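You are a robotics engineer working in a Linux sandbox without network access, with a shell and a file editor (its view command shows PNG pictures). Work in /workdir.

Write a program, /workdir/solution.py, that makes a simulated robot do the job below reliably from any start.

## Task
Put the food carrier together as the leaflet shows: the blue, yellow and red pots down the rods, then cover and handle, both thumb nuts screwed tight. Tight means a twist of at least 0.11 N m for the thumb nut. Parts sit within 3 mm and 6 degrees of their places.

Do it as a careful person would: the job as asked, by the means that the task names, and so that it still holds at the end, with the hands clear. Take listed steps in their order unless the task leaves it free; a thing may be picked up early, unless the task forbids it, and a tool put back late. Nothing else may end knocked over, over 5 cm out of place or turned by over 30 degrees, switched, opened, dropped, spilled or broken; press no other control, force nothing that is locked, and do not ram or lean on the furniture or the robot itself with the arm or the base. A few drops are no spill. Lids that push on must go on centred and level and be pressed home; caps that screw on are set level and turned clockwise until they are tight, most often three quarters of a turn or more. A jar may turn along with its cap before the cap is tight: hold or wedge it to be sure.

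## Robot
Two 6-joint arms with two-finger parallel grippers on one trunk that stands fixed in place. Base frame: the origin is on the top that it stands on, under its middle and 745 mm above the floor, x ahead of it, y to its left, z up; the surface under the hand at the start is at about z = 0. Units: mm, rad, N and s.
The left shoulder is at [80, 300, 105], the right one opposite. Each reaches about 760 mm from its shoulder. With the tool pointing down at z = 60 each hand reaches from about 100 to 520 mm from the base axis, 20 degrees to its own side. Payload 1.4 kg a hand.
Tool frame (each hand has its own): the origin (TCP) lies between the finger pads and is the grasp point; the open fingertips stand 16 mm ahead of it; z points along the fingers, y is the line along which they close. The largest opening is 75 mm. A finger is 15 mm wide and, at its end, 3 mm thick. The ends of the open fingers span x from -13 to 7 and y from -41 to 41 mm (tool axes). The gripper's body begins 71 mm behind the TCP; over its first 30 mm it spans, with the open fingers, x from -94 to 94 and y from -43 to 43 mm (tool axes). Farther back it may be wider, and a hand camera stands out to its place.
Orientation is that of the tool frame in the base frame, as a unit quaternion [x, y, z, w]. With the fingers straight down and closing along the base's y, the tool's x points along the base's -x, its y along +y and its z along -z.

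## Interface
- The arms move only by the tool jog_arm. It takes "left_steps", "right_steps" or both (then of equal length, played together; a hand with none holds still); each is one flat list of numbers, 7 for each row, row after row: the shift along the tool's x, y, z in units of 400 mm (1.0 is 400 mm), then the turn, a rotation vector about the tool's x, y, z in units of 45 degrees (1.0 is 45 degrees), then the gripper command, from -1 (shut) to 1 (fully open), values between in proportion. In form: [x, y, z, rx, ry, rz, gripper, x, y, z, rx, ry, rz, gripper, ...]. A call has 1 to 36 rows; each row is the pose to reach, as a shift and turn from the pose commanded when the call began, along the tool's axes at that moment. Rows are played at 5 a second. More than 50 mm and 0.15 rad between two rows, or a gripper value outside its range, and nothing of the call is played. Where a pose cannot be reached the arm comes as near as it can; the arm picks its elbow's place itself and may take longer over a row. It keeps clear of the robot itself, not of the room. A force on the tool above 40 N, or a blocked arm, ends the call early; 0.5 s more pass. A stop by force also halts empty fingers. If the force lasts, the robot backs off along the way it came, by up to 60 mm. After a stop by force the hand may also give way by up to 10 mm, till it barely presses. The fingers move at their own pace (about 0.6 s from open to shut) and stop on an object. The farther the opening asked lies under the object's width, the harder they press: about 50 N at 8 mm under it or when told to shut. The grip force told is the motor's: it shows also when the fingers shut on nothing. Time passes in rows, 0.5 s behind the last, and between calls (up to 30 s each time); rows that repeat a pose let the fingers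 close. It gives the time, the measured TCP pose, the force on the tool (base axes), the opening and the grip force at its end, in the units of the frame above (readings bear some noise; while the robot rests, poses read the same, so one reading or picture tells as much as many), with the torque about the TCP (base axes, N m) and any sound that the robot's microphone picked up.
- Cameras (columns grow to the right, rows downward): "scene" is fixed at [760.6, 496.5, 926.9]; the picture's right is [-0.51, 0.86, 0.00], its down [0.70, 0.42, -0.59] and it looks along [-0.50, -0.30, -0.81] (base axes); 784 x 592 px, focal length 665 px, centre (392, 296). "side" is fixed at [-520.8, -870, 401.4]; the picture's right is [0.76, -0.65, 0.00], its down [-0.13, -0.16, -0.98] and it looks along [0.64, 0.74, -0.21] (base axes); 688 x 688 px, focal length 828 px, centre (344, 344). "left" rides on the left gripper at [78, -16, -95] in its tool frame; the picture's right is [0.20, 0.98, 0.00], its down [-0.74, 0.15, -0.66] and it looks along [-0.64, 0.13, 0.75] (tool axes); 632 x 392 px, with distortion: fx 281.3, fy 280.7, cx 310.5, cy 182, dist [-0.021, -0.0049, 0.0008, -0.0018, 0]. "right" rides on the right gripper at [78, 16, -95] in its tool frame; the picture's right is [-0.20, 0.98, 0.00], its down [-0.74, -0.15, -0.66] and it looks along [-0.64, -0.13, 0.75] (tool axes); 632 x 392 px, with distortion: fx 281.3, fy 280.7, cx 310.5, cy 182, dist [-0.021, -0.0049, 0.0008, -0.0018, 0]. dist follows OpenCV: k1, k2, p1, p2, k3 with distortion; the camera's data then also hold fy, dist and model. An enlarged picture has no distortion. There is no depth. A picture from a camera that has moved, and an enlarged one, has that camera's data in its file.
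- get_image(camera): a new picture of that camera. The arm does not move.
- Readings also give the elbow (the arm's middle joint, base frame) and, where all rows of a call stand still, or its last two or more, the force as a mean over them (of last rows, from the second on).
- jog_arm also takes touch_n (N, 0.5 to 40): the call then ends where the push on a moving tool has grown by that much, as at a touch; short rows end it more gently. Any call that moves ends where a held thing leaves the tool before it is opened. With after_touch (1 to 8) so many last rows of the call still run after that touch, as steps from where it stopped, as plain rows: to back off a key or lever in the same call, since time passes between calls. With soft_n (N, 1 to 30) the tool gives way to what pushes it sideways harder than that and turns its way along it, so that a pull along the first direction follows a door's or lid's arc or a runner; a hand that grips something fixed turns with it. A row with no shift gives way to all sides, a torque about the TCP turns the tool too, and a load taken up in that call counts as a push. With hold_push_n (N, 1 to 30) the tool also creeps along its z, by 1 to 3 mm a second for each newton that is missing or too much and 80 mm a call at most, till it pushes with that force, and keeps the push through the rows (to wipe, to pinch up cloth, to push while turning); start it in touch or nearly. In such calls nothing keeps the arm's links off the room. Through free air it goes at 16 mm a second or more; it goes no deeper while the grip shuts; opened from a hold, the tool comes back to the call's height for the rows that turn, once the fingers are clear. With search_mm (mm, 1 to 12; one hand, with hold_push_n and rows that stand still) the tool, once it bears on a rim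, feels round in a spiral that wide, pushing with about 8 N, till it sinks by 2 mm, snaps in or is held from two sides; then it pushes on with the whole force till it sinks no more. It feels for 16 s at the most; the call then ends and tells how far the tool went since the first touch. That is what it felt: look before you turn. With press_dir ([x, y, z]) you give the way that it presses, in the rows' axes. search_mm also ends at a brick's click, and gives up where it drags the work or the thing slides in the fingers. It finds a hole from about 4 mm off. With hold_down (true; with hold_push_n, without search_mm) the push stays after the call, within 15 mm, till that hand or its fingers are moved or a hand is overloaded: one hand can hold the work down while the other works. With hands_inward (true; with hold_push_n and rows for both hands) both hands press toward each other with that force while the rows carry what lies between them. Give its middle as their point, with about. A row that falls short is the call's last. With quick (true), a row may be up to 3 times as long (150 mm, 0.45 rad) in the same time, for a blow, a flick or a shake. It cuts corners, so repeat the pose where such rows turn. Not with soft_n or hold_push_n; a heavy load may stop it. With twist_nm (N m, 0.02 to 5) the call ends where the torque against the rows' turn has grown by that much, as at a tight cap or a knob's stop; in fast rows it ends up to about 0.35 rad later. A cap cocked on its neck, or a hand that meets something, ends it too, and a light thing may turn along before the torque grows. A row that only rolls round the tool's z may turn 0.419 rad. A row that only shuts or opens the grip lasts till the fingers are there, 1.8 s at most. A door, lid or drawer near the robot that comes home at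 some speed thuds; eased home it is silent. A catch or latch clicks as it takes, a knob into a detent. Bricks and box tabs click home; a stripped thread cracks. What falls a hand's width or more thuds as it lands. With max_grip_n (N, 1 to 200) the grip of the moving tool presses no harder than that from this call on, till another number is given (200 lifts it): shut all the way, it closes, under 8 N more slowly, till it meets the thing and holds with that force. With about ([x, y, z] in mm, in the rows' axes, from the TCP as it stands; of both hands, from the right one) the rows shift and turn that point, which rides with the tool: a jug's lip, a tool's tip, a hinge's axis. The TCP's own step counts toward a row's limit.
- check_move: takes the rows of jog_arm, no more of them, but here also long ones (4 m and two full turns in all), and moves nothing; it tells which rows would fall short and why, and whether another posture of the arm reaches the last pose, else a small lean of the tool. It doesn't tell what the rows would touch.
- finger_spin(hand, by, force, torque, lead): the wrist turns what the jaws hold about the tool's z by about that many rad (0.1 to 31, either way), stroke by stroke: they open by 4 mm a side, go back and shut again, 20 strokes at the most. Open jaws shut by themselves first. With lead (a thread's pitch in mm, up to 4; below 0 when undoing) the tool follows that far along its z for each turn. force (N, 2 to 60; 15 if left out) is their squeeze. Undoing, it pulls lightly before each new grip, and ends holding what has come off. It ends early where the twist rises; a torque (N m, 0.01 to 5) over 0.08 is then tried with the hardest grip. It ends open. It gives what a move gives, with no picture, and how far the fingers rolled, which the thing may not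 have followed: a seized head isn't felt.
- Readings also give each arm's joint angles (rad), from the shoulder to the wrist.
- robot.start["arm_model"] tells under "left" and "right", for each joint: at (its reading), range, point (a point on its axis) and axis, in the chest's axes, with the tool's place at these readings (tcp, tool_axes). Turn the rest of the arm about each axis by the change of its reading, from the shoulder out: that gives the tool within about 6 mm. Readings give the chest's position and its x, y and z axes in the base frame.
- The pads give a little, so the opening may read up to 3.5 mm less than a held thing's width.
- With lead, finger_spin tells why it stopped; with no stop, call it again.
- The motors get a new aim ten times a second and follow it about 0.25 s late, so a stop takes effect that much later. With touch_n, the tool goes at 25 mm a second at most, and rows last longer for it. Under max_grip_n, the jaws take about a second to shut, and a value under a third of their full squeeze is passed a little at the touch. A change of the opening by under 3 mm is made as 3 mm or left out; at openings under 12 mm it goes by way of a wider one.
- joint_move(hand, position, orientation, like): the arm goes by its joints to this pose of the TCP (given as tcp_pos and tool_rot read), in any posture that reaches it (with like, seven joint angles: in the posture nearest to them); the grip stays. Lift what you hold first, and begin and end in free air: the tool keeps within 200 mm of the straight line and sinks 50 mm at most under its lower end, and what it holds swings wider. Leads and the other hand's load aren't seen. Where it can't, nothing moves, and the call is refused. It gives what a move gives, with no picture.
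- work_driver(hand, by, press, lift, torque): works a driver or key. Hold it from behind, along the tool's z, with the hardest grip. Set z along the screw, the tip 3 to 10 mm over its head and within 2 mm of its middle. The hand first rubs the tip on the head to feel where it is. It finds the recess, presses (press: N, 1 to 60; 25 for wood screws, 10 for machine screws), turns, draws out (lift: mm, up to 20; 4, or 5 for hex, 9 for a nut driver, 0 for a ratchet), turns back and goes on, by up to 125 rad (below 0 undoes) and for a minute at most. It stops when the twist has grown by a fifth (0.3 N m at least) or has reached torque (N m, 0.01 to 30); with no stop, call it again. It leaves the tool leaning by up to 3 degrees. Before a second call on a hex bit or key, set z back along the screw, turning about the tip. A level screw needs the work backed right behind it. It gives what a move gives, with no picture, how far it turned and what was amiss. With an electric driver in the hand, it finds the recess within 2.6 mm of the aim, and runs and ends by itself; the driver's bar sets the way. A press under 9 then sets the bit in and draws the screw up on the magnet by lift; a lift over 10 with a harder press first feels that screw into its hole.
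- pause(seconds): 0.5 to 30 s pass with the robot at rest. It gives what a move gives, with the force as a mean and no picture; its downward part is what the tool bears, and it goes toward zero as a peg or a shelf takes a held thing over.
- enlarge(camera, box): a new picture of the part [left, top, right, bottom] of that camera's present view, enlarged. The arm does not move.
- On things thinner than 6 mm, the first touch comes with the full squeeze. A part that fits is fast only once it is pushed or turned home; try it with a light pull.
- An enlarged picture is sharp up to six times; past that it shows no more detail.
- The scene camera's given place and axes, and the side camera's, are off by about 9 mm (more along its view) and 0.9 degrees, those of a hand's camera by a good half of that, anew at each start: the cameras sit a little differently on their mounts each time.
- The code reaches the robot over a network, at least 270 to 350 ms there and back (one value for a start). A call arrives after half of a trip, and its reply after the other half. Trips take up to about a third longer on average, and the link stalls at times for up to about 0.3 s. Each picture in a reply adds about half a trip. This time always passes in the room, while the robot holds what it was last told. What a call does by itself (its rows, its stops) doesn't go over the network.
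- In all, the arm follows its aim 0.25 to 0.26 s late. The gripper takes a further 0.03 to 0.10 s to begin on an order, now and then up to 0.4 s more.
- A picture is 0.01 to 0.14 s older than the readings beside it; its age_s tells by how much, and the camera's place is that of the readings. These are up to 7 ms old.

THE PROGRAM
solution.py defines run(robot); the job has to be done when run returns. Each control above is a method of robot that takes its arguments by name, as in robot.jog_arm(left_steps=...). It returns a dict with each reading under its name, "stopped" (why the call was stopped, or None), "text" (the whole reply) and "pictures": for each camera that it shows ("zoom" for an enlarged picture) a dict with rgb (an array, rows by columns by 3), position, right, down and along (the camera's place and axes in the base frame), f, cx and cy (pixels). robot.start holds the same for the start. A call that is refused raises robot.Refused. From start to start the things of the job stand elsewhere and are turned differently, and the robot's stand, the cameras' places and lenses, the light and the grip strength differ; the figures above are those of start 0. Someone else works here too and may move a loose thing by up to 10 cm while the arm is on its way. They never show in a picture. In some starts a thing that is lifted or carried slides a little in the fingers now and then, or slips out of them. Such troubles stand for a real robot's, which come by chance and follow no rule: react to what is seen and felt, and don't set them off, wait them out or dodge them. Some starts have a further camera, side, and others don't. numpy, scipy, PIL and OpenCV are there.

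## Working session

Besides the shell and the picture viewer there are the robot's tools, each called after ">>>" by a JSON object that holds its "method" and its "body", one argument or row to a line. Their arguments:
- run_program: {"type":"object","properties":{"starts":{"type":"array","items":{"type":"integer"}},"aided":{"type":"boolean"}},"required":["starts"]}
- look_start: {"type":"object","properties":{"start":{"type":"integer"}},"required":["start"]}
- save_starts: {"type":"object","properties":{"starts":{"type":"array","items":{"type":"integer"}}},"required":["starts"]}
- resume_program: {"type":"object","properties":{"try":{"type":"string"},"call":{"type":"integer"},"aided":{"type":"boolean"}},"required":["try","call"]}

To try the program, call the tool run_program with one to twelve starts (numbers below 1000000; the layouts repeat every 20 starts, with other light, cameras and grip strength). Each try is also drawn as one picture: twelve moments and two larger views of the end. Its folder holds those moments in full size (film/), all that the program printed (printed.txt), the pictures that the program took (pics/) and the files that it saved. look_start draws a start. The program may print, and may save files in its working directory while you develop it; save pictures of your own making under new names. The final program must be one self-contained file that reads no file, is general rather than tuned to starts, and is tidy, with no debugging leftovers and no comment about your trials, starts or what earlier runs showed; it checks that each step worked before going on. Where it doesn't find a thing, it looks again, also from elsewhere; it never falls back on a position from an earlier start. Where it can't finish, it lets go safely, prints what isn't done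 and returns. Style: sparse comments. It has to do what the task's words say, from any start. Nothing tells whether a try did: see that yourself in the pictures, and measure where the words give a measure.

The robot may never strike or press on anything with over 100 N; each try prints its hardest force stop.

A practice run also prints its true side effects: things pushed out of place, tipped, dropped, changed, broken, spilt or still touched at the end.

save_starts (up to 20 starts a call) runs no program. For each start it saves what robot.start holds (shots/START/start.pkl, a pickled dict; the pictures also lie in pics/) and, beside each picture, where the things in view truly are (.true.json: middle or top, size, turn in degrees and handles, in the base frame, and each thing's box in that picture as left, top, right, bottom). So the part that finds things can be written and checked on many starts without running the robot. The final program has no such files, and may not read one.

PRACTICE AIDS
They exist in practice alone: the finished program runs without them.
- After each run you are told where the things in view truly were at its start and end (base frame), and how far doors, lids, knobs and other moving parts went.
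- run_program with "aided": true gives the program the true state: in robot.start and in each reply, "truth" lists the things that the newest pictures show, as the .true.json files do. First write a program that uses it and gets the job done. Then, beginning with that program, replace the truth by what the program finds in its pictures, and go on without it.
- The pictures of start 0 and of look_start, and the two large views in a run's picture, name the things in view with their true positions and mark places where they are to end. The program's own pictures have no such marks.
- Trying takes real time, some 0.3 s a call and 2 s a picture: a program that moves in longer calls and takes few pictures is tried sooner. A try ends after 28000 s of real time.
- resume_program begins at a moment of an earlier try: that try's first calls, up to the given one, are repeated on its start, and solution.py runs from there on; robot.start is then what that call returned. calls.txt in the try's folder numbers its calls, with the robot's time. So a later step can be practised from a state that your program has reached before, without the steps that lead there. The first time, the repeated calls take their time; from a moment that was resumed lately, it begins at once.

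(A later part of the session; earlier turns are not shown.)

View /workdir/tmp/a.png

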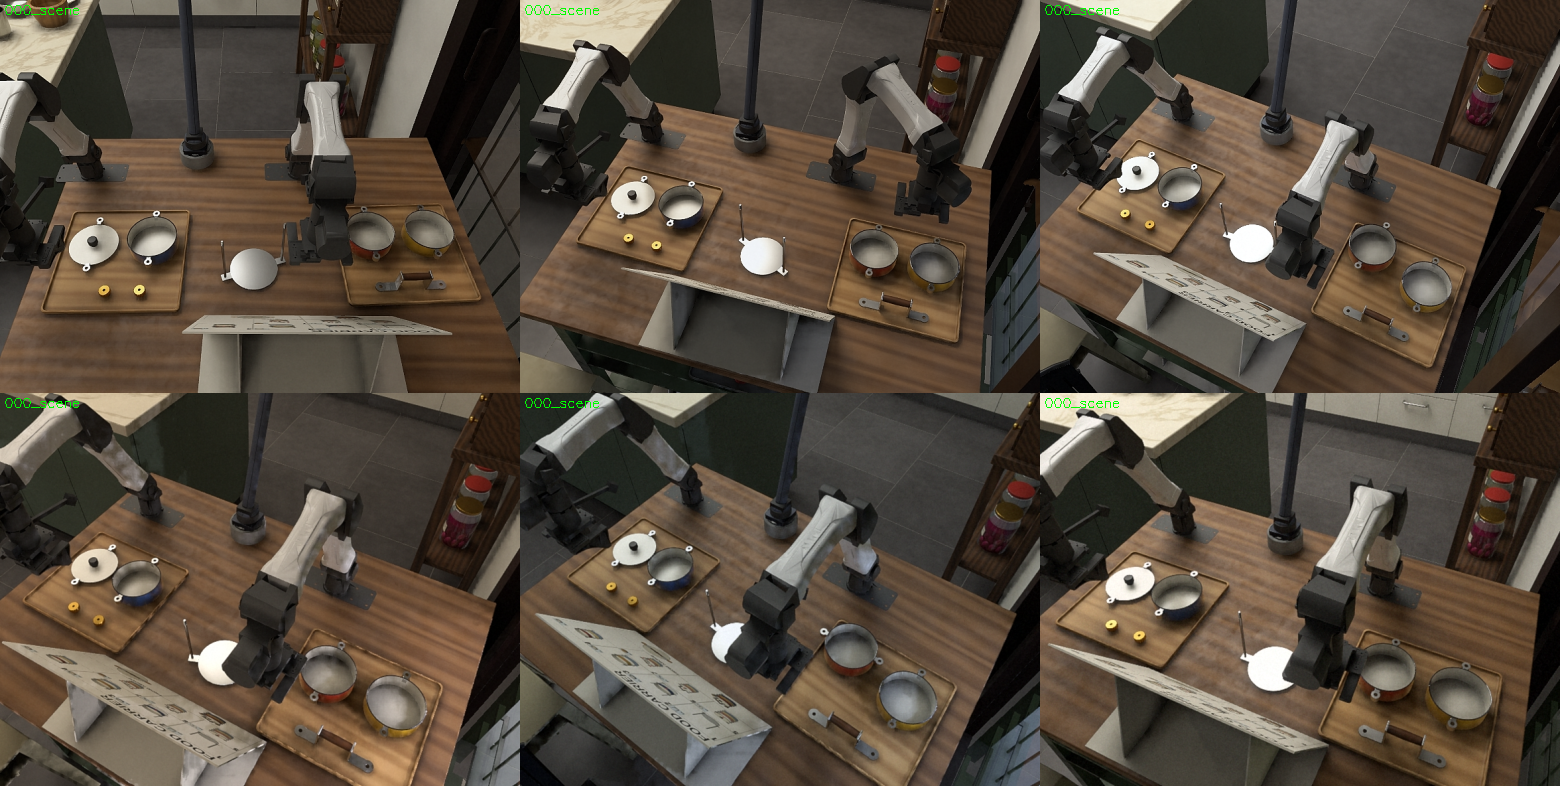

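```bash
cd /workdir && wc -l src/*.py && cat src/a_base.py src/b_see.py src/c_parts.py
```

```text
  144 src/a_base.py
  304 src/b_see.py
  158 src/c_parts.py
  280 src/d_belief.py
  204 src/e_cell.py
  100 src/f_find.py
  398 src/g_job.py
 1588 total
import functools
import math

import cv2
import numpy as np
from scipy import ndimage
from scipy.linalg import block_diag
from scipy.spatial import ConvexHull
from scipy.spatial.distance import cdist
from scipy.spatial.transform import Rotation

UP = np.array([0.0, 0.0, 1.0])
SIDE = {"left": 1, "right": -1}
OTHER = {"left": "right", "right": "left"}
JOINT_LOW = np.array([-2.583, -1.535, 0.035, -1.535, -1.535, -2.059])
JOINT_HIGH = np.array([2.583, 2.059, 3.054, 1.535, 1.535, 2.059])


# ---------------------------------------------------------------- geometry

def turn(v):
    return cv2.Rodrigues(np.asarray(v, float))[0]


def rotvec(R):
    return Rotation.from_matrix(R).as_rotvec()


def rx(a):
    c, s = math.cos(a), math.sin(a)
    return np.array([[1, 0, 0], [0, c, -s], [0, s, c]])


def ry(a):
    c, s = math.cos(a), math.sin(a)
    return np.array([[c, 0, s], [0, 1, 0], [-s, 0, c]])


def rz(a):
    c, s = math.cos(a), math.sin(a)
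    return np.array([[c, -s, 0], [s, c, 0], [0, 0, 1]])


def pose(p=(0, 0, 0), R=None):
    T = np.eye(4)
    T[:3, 3] = p
    if R is not None:
        T[:3, :3] = R
    return T


def inv(T):
    return pose(-T[:3, :3].T @ T[:3, 3], T[:3, :3].T)


def at(T, p):
    return np.asarray(p, float) @ T[:3, :3].T + T[:3, 3]


def shifted(T, d):
    return pose(T[:3, 3] + d, T[:3, :3])


def turned(T, v, about):
    R = turn(v)
    return pose(about + R @ (T[:3, 3] - about), R @ T[:3, :3])


def blend(A, B, t):
    R = A[:3, :3] @ turn(t * rotvec(A[:3, :3].T @ B[:3, :3]))
    return pose(A[:3, 3] + t * (B[:3, 3] - A[:3, 3]), R)


def gap(A, B):
    return norm(A[:3, 3] - B[:3, 3]), norm(rotvec(A[:3, :3].T @ B[:3, :3]))


def carry(r):
    """Turns a small shift and turn about a point into the same motion about the point r beyond it."""
    M = np.eye(6)
    M[:3, 3:] = np.cross(r, np.eye(3))
    return M


def norm(v):
    return float(np.linalg.norm(v))


def unit(v):
    return np.asarray(v, float) / norm(v)


def wrap(a, period=2 * math.pi):
    return (a + period / 2) % period - period / 2


def yaw_of(T):
    return math.atan2(T[1, 0], T[0, 0])


def tilt_of(T):
    return math.acos(min(1.0, T[2, 2]))


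# -------------------------------------------------------------- kinematics
# Joints: base yaw, shoulder, elbow, wrist pitch, wrist yaw, roll; the same signs for both arms.

def links(hand, q):
    frames = [pose([60, 300 * SIDE[hand], 105], rz(q[0]))]
    for offset, R in (([20, 0, 0], ry(q[1])), ([0, 0, 264], ry(q[2])), ([-60, 0, 245], ry(q[3])),
                      ([0, 0, 74.1], rx(q[4])), ([0, 0, 0], rz(q[5])), ([44, 0, 166.25], None)):
        frames.append(frames[-1] @ pose(offset, R))
    return frames


def forward(hand, q):
    return links(hand, q)[-1]


def inverse(hand, T):
    """Joint angles for a tool pose, regardless of their limits; None beyond the arm's length."""
    w = at(T, [-44, 0, -166.25]) - [60, 300 * SIDE[hand], 105]
    q0 = math.atan2(w[1], w[0])
    M = rz(-q0) @ T[:3, :3]
    q4 = -math.asin(max(-1.0, min(1.0, M[1, 2])))
    pitch = math.atan2(M[0, 2], M[2, 2]) % (2 * math.pi)
    q5 = math.atan2(M[1, 0], M[1, 1])
    r = math.hypot(w[0], w[1]) - 20 - 74.1 * math.sin(pitch)
    h = w[2] - 74.1 * math.cos(pitch)
    fore = math.hypot(60, 245)
    c = (r * r + h * h - 264 ** 2 - fore ** 2) / (2 * 264 * fore)
    if abs(c) > 1:
        return None
    bend = math.acos(c)
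    q1 = math.atan2(r, h) - math.atan2(fore * math.sin(bend), 264 + fore * c)
    q2 = bend + math.atan2(60, 245)
    return np.array([q0, q1, q2, wrap(pitch - q1 - q2), q4, q5])


def slack(q):
    """How far a posture is from the nearest joint limit or from a stretched elbow."""
    if q is None:
        return -1.0
    return float(min((q - JOINT_LOW).min(), (JOINT_HIGH - q).min(), q[2] - 0.55))


# ------------------------------------------------------------------ vision
# Parts are found by fitting the outlines of their models to colour edges.

ANY, DARK, LIGHT, GREY = range(4)


def hull(points, grow=0.0):
    planes = np.unique(ConvexHull(np.asarray(points, float)).equations.round(5), axis=0)
    planes[:, 3] -= grow
    return planes


def drum(x, r, z0, z1, sides=12):
    a = np.arange(sides) * 2 * math.pi / sides
    return [(x + r * math.cos(t), r * math.sin(t), z) for t in a for z in (z0, z1)]


def brick(xs, ys, zs):
    return [(x, y, z) for x in xs for y in ys for z in zs]


class Shape:
    """A model: outline samples, solids that hide things, upright posts to steer clear of, balls that fill it."""

    def __init__(self, plane=0.0, posts=(), balls=()):
        # Columns: centre, tangent, inward, tube radius, weight, look of the inner side, far side only.
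        self.rows = np.zeros((0, 13))
        self.solids = []
        self.plane = plane
        self.posts = np.array(posts, float)
        self.balls = np.array(balls, float)

    def add(self, centres, tangents, inward, radius, weight, look, far=False):
        n = len(centres)
        cols = [centres, np.broadcast_to(tangents, (n, 3)), np.broadcast_to(inward, (n, 3)),
                np.tile([radius, weight, look, far], (n, 1))]
        self.rows = np.vstack([self.rows, np.hstack(cols)])

    def ring(self, x, z, r, n, weight=1.0, look=ANY, tube=0.0, facing=0.0, span=math.pi, far=False):
        a = facing + span * ((np.arange(n) + 0.5) * 2 / n - 1)
        out = np.c_[np.cos(a), np.sin(a), 0 * a]
        for radius in ((tube, -tube) if tube and not far else (tube,)):
            self.add([x, 0, z] + r * out, np.cross(UP, out), -out, radius, weight, look, far)

    def line(self, a, b, n, weight=1.0, look=ANY, tube=0.0, inward=(0, 0, 0)):
        a, b = np.array(a, float), np.array(b, float)
        centres = a + np.outer((np.arange(n) + 0.5) / n, b - a)
        for radius in ((tube, -tube) if tube else (0.0,)):
            self.add(centres, unit(b - a), inward, radius, weight, look)

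    def solid(self, points, grow=-0.4):
        self.solids.append(hull(points, grow))

    def blocks(self, T):
        return [(T, planes) for planes in self.solids]

    def outline(self, eye):
        """Points, tangents and inward directions of the outline as seen from eye (own frame)."""
        c, t, inward, radius = self.rows[:, :3], self.rows[:, 3:6], self.rows[:, 6:9], self.rows[:, 9:10]
        v = eye - c
        v -= t * (v * t).sum(1, keepdims=True)
        d = np.linalg.norm(v, axis=1, keepdims=True) + 1e-9
        v /= d
        s = np.minimum(np.abs(radius) / d, 1.0)
        side = np.cross(t, v) * np.sign(radius)
        return c + np.abs(radius) * (side * np.sqrt(1 - s * s) + v * s), t, np.where(radius != 0, -side, inward)


def spread(xy, z, tilt, yaw):
    return np.diag(np.square([xy, xy, z, tilt, tilt, yaw]))


def nudge(T, d):
    return pose(T[:3, 3] + d[:3], turn(d[3:]) @ T[:3, :3])


def drift(T, start):
    return np.r_[T[:3, 3] - start[:3, 3], rotvec(T[:3, :3] @ start[:3, :3].T)]


def camera_pose(pic):
    u, _, vt = np.linalg.svd(np.c_[pic["right"], pic["down"], pic["along"]])
    return pose(pic["position"], u @ vt)


def colour_planes(rgb, blur):
    r, g, b = cv2.split(cv2.GaussianBlur(rgb.astype(np.float32), (0, 0), blur))
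    return cv2.merge([(r + g + b) / 3, 1.1 * (r - b), 1.1 * (g - (r + b) / 2)])


def sample(image, uv):
    uv = uv.astype(np.float32)
    return cv2.remap(image, uv[..., 0], uv[..., 1], cv2.INTER_LINEAR, borderMode=cv2.BORDER_REPLICATE)


class Lens:
    """A pinhole camera at pose T."""

    def __init__(self, pic):
        self.T = camera_pose(pic)
        self.f = np.array([pic["f"], pic.get("fy", pic["f"])], float)
        self.c = np.array([pic["cx"], pic["cy"]], float) - 0.5
        self.size = np.array(np.shape(pic["rgb"])[1::-1])

    def project(self, X):
        x = at(inv(self.T), X)
        z = np.maximum(x[..., 2:], 1.0)
        return x[..., :2] / z * self.f + self.c, z[..., 0]

    def shows(self, X, border=3):
        uv, depth = self.project(X)
        return (depth > 20) & (uv > border).all(-1) & (uv < self.size - 1 - border).all(-1)


class View(Lens):
    """An undistorted picture; blocks are convex solids that hide things in it."""

    def __init__(self, pic):
        super().__init__(pic)
        self.blocks = []
        self.rgb = np.asarray(pic["rgb"])
        self.image = colour_planes(self.rgb, 0.8)
        self.grain = float(np.median(np.linalg.norm(self.image[::4, 2:] - self.image[::4, :-2], axis=-1))) / 2


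def hidden(X, eye, blocks):
    out = np.zeros(len(X), bool)
    for T, planes in blocks:
        back = inv(T)
        start = at(back, X) @ planes[:, :3].T + planes[:, 3]
        end = planes[:, :3] @ at(back, eye) + planes[:, 3]
        t = start / np.where(start == end, 1e-9, start - end)
        enter = np.where(start > 0, np.where(end > 0, 2.0, t), 0.0).max(1)
        leave = np.where((start <= 0) & (end > 0), t, 1.0).min(1)
        out |= enter < leave
    return out


class Trace:
    """The visible outline of a shape at pose T in a view, and the edges found across it."""

    def __init__(self, view, shape, T):
        self.view, self.shape, self.T = view, shape, T
        eye = view.T[:3, 3]
        rows, local = shape.rows, at(inv(T), eye)
        P, t, inward = shape.outline(local)
        X, R = at(T, P), T[:3, :3]
        uv, depth = view.project(X)
        along = view.project(X + 0.1 * t @ R.T)[0] - uv
        length = np.linalg.norm(along, axis=1) + 1e-9
        along /= length[:, None]
        normal = np.c_[along[:, 1], -along[:, 0]]
        normal[((view.project(X + 0.1 * inward @ R.T)[0] - uv) * normal).sum(1) > 0] *= -1
        scale = view.f[0] / depth
        squash = np.minimum(length / (0.1 * scale), 1.0)
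        keep = (squash > 0.2) & ((rows[:, 12] == 0) | (((local - P) * rows[:, 6:9]).sum(1) > 0))
        keep[keep] = ~hidden(X[keep], eye, shape.blocks(T))
        whole = rows[keep, 10].sum()
        keep &= view.shows(X)
        keep[keep] = ~hidden(X[keep], eye, view.blocks)
        self.index = np.flatnonzero(keep)
        self.share = rows[keep, 10].sum() / (whole + 1e-9)
        self.P, self.uv, self.along, self.normal = P[keep], uv[keep], along[keep], normal[keep]
        self.scale = scale[keep]
        self.weight = rows[keep, 10] * squash[keep]
        self.look = rows[keep, 11]
        self.match = np.zeros(len(self.P))

    def response(self, grad, level, grain):
        """Edge strength from the colour change going outward, by the look that the inner side should have."""
        look = self.look.reshape((-1,) + (1,) * (grad.ndim - 2))
        size = np.sqrt(np.maximum((grad * grad).sum(-1) - 2.5 * grain * grain, 0))
        light = grad[..., 0]
        warmer = grad[..., 1] - light * level[..., 1] / (level[..., 0] + 5)
        size = np.select([look == DARK, look == LIGHT, look == GREY],
                         [np.where(light > 0, size, 0.25 * size), np.where(light < 0, size, 0.25 * size),
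                          np.where(warmer > 0, size, 0.5 * size)], size)
        return size / (level[..., 0] + 25)

    def find_edges(self, reach):
        """Keeps the strongest few edges within reach (mm) of every sample."""
        n = int(np.clip(reach * np.median(self.scale), 3, 40)) + 2
        across = np.arange(-n, n + 1)
        uv = self.uv[:, None] + across[None, :, None] * self.normal[:, None]
        profile = sum(sample(self.view.image, uv + k * self.along[:, None]) for k in (-1.5, 0, 1.5)) / 3
        s = self.response((profile[:, 2:] - profile[:, :-2]) / 2, profile[:, 1:-1], self.view.grain)
        a, b, c = s[:, :-2], s[:, 1:-1], s[:, 2:]
        peak = np.where((b > a) & (b >= c), b, 0.0)
        offset = across[2:-2] + np.clip(0.5 * (a - c) / np.minimum(a - 2 * b + c, -1e-9), -0.5, 0.5)
        best = np.argsort(-peak, axis=1)[:, :4]
        self.offset = np.take_along_axis(offset, best, 1)
        strength = np.take_along_axis(peak, best, 1)
        self.strength = strength ** 2 / (strength ** 2 + 0.025 ** 2) * np.sqrt(strength / (strength[:, :1] + 1e-9))

    def terms(self, blur):
        """Residuals (px), weights and gradients by the pose, edges being assigned within blur (mm)."""
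        view = self.view
        X = at(self.T, self.P)
        uv, depth = view.project(X)
        miss = ((uv - self.uv) * self.normal).sum(1)[:, None] - self.offset
        sigma = np.hypot(blur * self.scale, 0.7)
        p = self.strength * np.exp(-0.5 * (miss / sigma[:, None]) ** 2)
        total = p.sum(1) + 1e-9
        self.match = total / (total + 0.15)
        a = np.c_[self.normal * view.f, -(self.normal * (uv - view.c)).sum(1)] / depth[:, None] @ view.T[:3, :3].T
        noise = np.hypot(0.25 * self.scale, 0.8)
        return (p * miss).sum(1) / total, self.weight * self.match / noise ** 2, np.c_[a, np.cross(X - self.T[:3, 3], a)]

    def quality(self):
        return float((self.weight * self.match).sum() / (self.weight.sum() + 2.0))

    def shifts(self, reach, count):
        """The few shifts (px), up to reach, at which the outline matches the picture best."""
        step = max(1.0, reach / 22, 0.5 * np.median(self.scale))
        level = cv2.GaussianBlur(self.view.image, (0, 0), 0.6 * step)
        n = int(reach / step) + 1
        grid = step * np.stack(np.meshgrid(*[np.arange(-n, n + 1)] * 2), -1)
        uv = self.uv[:, None] + grid.reshape(1, -1, 2)
        y, x, base = (sample(im, uv) for im in (*np.gradient(level, axis=(0, 1)), level))
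        across = self.response(x * self.normal[:, :1, None] + y * self.normal[:, 1:, None], base, 0.0)
        askew = np.linalg.norm(x * self.along[:, :1, None] + y * self.along[:, 1:, None], axis=-1)
        s = np.maximum(across - 1.5 * askew / (base[..., 0] + 25), 0) * (0.5 + 0.5 * step)
        return [grid[k] for k in peaks((self.weight @ (s / (s + 0.04))).reshape(grid.shape[:2]), count)]


def peaks(score, count, apart=5):
    found = np.argwhere(score == ndimage.maximum_filter(score, apart))
    return [tuple(k) for k in found[np.argsort(-score[tuple(found.T)])][:count]]


def fit(view, shape, T, prior, cov, reach):
    """Moves the shape from T onto edges up to reach (mm) away, under a Gaussian prior; returns the last trace."""
    info = np.linalg.inv(cov)
    for r in [reach] + [r for r in (6.0, 3.0, 1.5) if r < reach * 0.7] + [0.8]:
        trace = Trace(view, shape, T)
        trace.cov, trace.surprise = cov, 0.0
        if len(trace.P) < 12:
            break
        trace.find_edges(1.5 * r)
        for blur in r * np.array([0.6, 0.5, 0.42, 0.35, 0.3, 0.25, 0.25]):
            miss, w, J = trace.terms(blur)
            w = w / (1 + blur * blur)
            H = info + J.T @ (J * w[:, None])
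            trace.T = T = nudge(T, -np.linalg.solve(H, info @ drift(T, prior) + J.T @ (w * miss)))
        d = drift(T, prior)
        trace.cov, trace.surprise = np.linalg.inv(H), math.sqrt(d @ info @ d)
    return trace


def lock(view, shape, T, cov):
    """The best fit of a shape that is expected at T with that covariance."""
    first = Trace(view, shape, T)
    if len(first.P) < 12:
        return fit(view, shape, T, T, cov, 1.0)
    middle = at(T, first.P).mean(0)
    lever = view.T[:3, :2].T @ carry(middle - T[:3, 3])[:3]
    sideways = lever @ cov @ lever.T
    wander = 3 * math.sqrt(np.linalg.eigvalsh(sideways)[-1])
    twist = 2.5 * math.sqrt(np.linalg.eigvalsh(cov[3:, 3:])[-1]) * np.linalg.norm(np.ptp(first.P, axis=0)) / 2
    if wander < 2.5:
        return fit(view, shape, T, T, cov, float(np.clip(wander + twist, 1.5, 8.0)))
    scale = np.median(first.scale)
    starts = [nudge(T, cov @ lever.T @ np.linalg.solve(sideways, shift / scale))
              for shift in first.shifts(wander * scale, 3)]
    fits = [fit(view, shape, start, T, cov, float(np.clip(twist, 2.5, 8.0))) for start in starts]
    return max(fits, key=lambda t: t.quality() - 0.003 * t.surprise ** 2)


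def candidates(view, shape, z, low, high, count):
    """Likely poses of a shape that stands at height z between the corners low and high, best first."""
    step, half = 2.0, 45
    xs, ys = (np.arange(a - half * step, b + half * step, step) for a, b in zip(low, high))
    X = np.stack(np.broadcast_arrays(xs[None], ys[:, None], z + shape.plane), -1)
    uv, depth = view.project(X)
    seen = view.shows(X)
    if not seen.any():
        return []
    flat = sample(colour_planes(view.rgb, max(0.6, 0.35 * step * view.f[0] / np.median(depth[seen]))), uv)
    gy, gx = np.gradient(flat, axis=(0, 1))
    power = (gx * gx + gy * gy).sum(-1) + (0.035 * (flat[..., 0] + 25)) ** 2
    field = [cv2.GaussianBlur(seen * g.sum(-1) / power, (0, 0), 0.7) for g in (gy * gy - gx * gx, -2 * gx * gy)]
    rows = shape.rows[(np.abs(shape.rows[:, 2] - shape.plane) < 5.5) & (np.abs(shape.rows[:, 5]) < 0.1)]
    yaws = np.radians(np.arange(0, 180, 5) if np.ptp(rows[:, 0]) > 40 else [0])
    scores = []
    for yaw in yaws:
        x, y = np.round(rows[:, :3] @ rz(yaw).T / step + half).astype(int).T[:2]
        angle = 2 * (np.arctan2(rows[:, 4], rows[:, 3]) + yaw)
        score = 0
        for channel, wave in zip(field, (np.cos(angle), np.sin(angle))):
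            stamp = np.zeros((2 * half + 1,) * 2, np.float32)
            np.add.at(stamp, (y, x), wave * rows[:, 10] / rows[:, 10].sum())
            score = score + cv2.matchTemplate(channel.astype(np.float32), stamp, cv2.TM_CCORR)
        scores.append(score)
    best = np.argmax(scores, 0)
    return [pose([xs[j + half], ys[i + half], z], rz(yaws[best[i, j]])) for i, j in peaks(np.max(scores, 0), count, 11)]


def colour(trace, points):
    """The median colour of those points of a fitted shape that are in sight; black if there are too few."""
    view, X = trace.view, at(trace.T, points)
    X = X[view.shows(X) & ~hidden(X, view.T[:3, 3], trace.shape.blocks(trace.T) + view.blocks)]
    return np.median(sample(view.rgb, view.project(X)[0][None])[0], 0) + 3.0 if len(X) > 2 else np.ones(3)


# ------------------------------------------------------------ part models
# Each in its own frame: z up from its underside, x along the line of the two rods.

PITCH = 72.0
ROD_TOP = 153.0
TRAY = 5.0
TRAY_RIM = 12.0


def add_lugs(s, z0, z1):
    for k, facing in ((1, 0.0), (-1, math.pi)):
        x = k * PITCH
        s.ring(x, z1, 8.5, 18, 1.0, GREY, facing=facing, span=2.3)
        s.ring(x, z1, 3.9, 12)
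        s.ring(x, z0, 8.5, 14, 0.4, facing=facing, span=2.3)
        s.line((x, 0, z0), (x, 0, z1), 4, 0.5, tube=8.5)
        s.solid(drum(x, 8.5, z0, z1))


def round_posts(radius, top, lug_top):
    return [(0, 0, top, radius)] + [(k * PITCH, 0, lug_top, 8.5) for k in (1, -1)]


def round_balls(z, r, lug_z):
    return ([(x, y, z, r) for x, y, _ in drum(0, 61 - r, 0, 0, 10)[::2] + [(0, 0, 0)]]
            + [(k * PITCH, 0, lug_z, 10) for k in (1, -1)])


def pot_shape():
    s = Shape(41.0, round_posts(61, 43, 39.3), round_balls(21, 25, 33))
    s.ring(0, 42.0, 59.27, 90, 0.8, DARK, tube=0.98)
    s.line((0, 0, 6), (0, 0, 38), 10, 0.6, tube=59.95)
    s.ring(0, 4.6, 59.95, 70, 0.4)
    add_lugs(s, 27.3, 39.3)
    s.solid(drum(0, 60, 4.2, 40.6, 24))
    return s


def cover_shape():
    s = Shape(10.0, round_posts(61, 9, 14.1) + [(0, 0, 29, 12)], round_balls(10, 16, 10))
    s.ring(0, 9.0, 60.25, 100, 1.0, LIGHT)
    add_lugs(s, 6.1, 14.1)
    s.line((0, 0, 17), (0, 0, 26), 4, 1.0, DARK, tube=11.7)
    s.ring(0, 26.3, 9.1, 24, 1.0, DARK, tube=2.6, far=True)
    s.ring(0, 16.0, 11.7, 20, 0.3, DARK)
    s.ring(0, 9.0, 8.6, 16, 0.5, DARK)
    s.solid(drum(0, 60, 4, 9, 24))
    s.solid(drum(0, 11.5, 16, 26.3, 16) + drum(0, 9, 28, 29, 16))
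    s.solid(drum(0, 8.6, 8, 18))
    for k in (1, -1):
        s.solid(brick((k * 56, k * 64), (-5, 5), (6, 13)), 0.5)
    return s


def handle_shape():
    posts = [(k * 33.5, y, 54, 2.5) for k in (1, -1) for y in (-9, -4.5, 0, 4.5, 9)]
    posts += [(x, 0, 54, 8.5) for x in (-24, -12, 0, 12, 24)] + [(x, 0, 4, 11.8) for x in (-72, -60, -46, 46, 60, 72)]
    s = Shape(4.0, posts, [(x, 0, 6, 13) for x in (-72, -54, -36, 36, 54, 72)] + [(x, 0, 40, 18) for x in (-25, 0, 25)])
    for k, facing in ((1, 0.0), (-1, math.pi)):
        x, outer, inner = k * PITCH, k * 34.7, k * 32.2
        s.ring(x, 4, 11.8, 16, 1.0, GREY, facing=facing, span=math.pi / 2)
        s.ring(x, 0, 11.8, 16, 0.3, facing=facing, span=math.pi / 2)
        s.ring(x, 4, 3.85, 12)
        for j in (1, -1):
            s.line((outer, j * 11, 4), (x, j * 11, 4), 10, 1.0, GREY, inward=(0, -j, 0))
            for side in (outer, inner):
                s.line((side, j * 11, 4), (side, j * 11, 54), 12, 0.5)
        for side in (outer, inner):
            s.line((side, -11, 54), (side, 11, 54), 8, 0.7)
        s.solid(brick((inner, outer), (-11, 11), (0, 54)))
        s.solid(brick((inner,), (-11, 11), (0, 4)) + drum(x, 11.3, 0, 4))
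    s.line((-30, 0, 45.2), (30, 0, 45.2), 18, 1.0, tube=8.2)
    s.solid([(z, y, 45.2 + x) for x, y, z in drum(0, 8.2, -33, 33)])
    return s


def frame_shape():
    s = Shape(6.0, round_posts(58, 6, 6) + [(k * PITCH, 0, ROD_TOP, 3) for k in (1, -1)])
    for facing in (math.pi / 2, -math.pi / 2):
        s.ring(0, 6, 57.95, 45, 1.0, GREY, facing=facing, span=1.4)
        s.ring(0, 0, 57.95, 45, 0.25, facing=facing, span=1.4)
    for k in (1, -1):
        x = k * PITCH
        for j in (1, -1):
            s.line((k * 58, j * 9, 5.5), (k * 81, j * 9, 5.5), 7, 1.0, GREY, inward=(0, -j, 0))
        s.line((k * 81, -9, 5.5), (k * 81, 9, 5.5), 6, 1.0, GREY, inward=(-k, 0, 0))
        s.line((x, 0, 8), (x, 0, 138), 34, 0.6, tube=2.92)
        s.line((x, 0, 138), (x, 0, 151), 7, 1.5, tube=2.84)
        s.ring(x, ROD_TOP, 2.0, 10, 1.2)
        s.solid(drum(x, 2.6, 4, 151, 8) + drum(x, 1.7, 152, 152.7, 8), -0.2)
    s.solid(drum(0, 58, 0, 6, 24))
    s.solid(brick((-81, 81), (-9, 9), (0, 5.5)))
    return s


def nut_shape():
    s = Shape(16.0, [(0, 0, 16, 13)], [(0, 0, 9, 14)])
    s.ring(0, 16, 3.2, 12, 1.5, DARK)
    s.ring(0, 16, 12.0, 30)
    s.ring(0, 5.1, 13.0, 30, 0.6)
    s.line((0, 0, 5.5), (0, 0, 14.5), 6, tube=13.05)
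    s.solid(drum(0, 12.7, 5.1, 15, 16) + drum(0, 12, 15.5, 16, 16))
    return s


POT, COVER, HANDLE, FRAME, NUT = pot_shape(), cover_shape(), handle_shape(), frame_shape(), nut_shape()


def fingertip_shape(opening):
    """The open fingers as the hand's own camera sees them, in the tool frame."""
    back = ((12, 2.85), (5, 4.1), (-3, 5.55), (-10, 6.8), (-15, 8.4), (-20, 10.55), (-26, 13.1))
    far = ((12, -7.3), (5, -13.6), (0, -17.7), (-10, -24.5), (-22, -32.9))
    s = Shape()
    for k in (1, -1):
        y = k * opening / 2
        for (z0, t0), (z1, t1) in zip(back, back[1:]):
            s.line((7.25, y + k * t0, z0), (7.25, y + k * t1, z1), 5, 1.0, DARK, inward=(0, -k, 0))
        for (z0, x0), (z1, x1) in zip(far, far[1:]):
            s.line((x0, y, z0), (x1, y, z1), 6, 1.0, DARK, inward=(0, k, 0))
        s.line((7, y + k * 0.5, 15.3), (7, y + k * 2, 15.3), 3, 3.0, DARK, inward=(0, 0, -1))
        s.solid([(x, y + k * t, z) for z, end, thick in ((12, -3, 1.5), (0, -12, 3.5), (-26, -30, 9))
                 for x in (end, 4.5) for t in (0.6, thick)], -0.5)
    return s


# Sections of a finger: z, x of its far edge, thickness. Its near edge is at x = 8.
FINGER = np.array([(16, -6, 2.5), (0, -22, 5.5), (-12, -35, 8), (-25, -50, 13), (-50, -90, 21), (-62, -97, 24)])


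@functools.lru_cache(maxsize=None)
def hand_solids(side, opening):
    fingers = [[(x, k * (opening / 2 + y), z) for z, far, thick in part for x in (far, 8) for y in (0, thick)]
               for k in (1, -1) for part in (FINGER[:3], FINGER[2:])]
    body = [brick((-94, 10), (-45, 45), (-100, -60)), drum(-44, 36, -200, -100)]
    camera = [brick((10, 92), (-16 * side - 12, -16 * side + 12), (-116, -92))]
    return [hull(points, 1.0) for points in fingers + body + camera]


@functools.lru_cache(maxsize=None)
def hand_balls(side, opening):
    balls = []
    for z in (14.5, 11, 6, 0, -7, -15, -24, -34, -45, -55):
        far, thick = (np.interp(-z, -FINGER[:, 0], FINGER[:, k]) for k in (1, 2))
        r = thick / 2
        for x in np.linspace(far + r, 8 - r, 4):
            balls += [(x, k * (opening / 2 + r), z, r) for k in (1, -1)]
    balls += [(-44 + x, y, -84, 20) for x, y, _ in drum(0, 32, 0, 0, 10)[::2]]
    balls += [(-44, 0, -120, 40), (-44, 0, -166, 45)]
    balls += [(x, -16 * side * x / 80, -102, r) for x, r in ((20, 16), (42, 16), (62, 16), (80, 22))]
    return np.array(balls, float)


# Balls along the upper arm, the forearm and the wrist, each with the index of its link.
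LINK_BALLS = ([(1, (0, 0, z), 45) for z in range(0, 265, 44)]
              + [(2, (-60, 0, z), 42) for z in range(45, 246, 40)] + [(3, (0, 0, 40), 42)])
LINK_SOLIDS = [(1, hull(drum(0, 42, -30, 295))), (2, hull(drum(-60, 40, 10, 275))), (3, hull(drum(0, 42, 0, 105)))]
```

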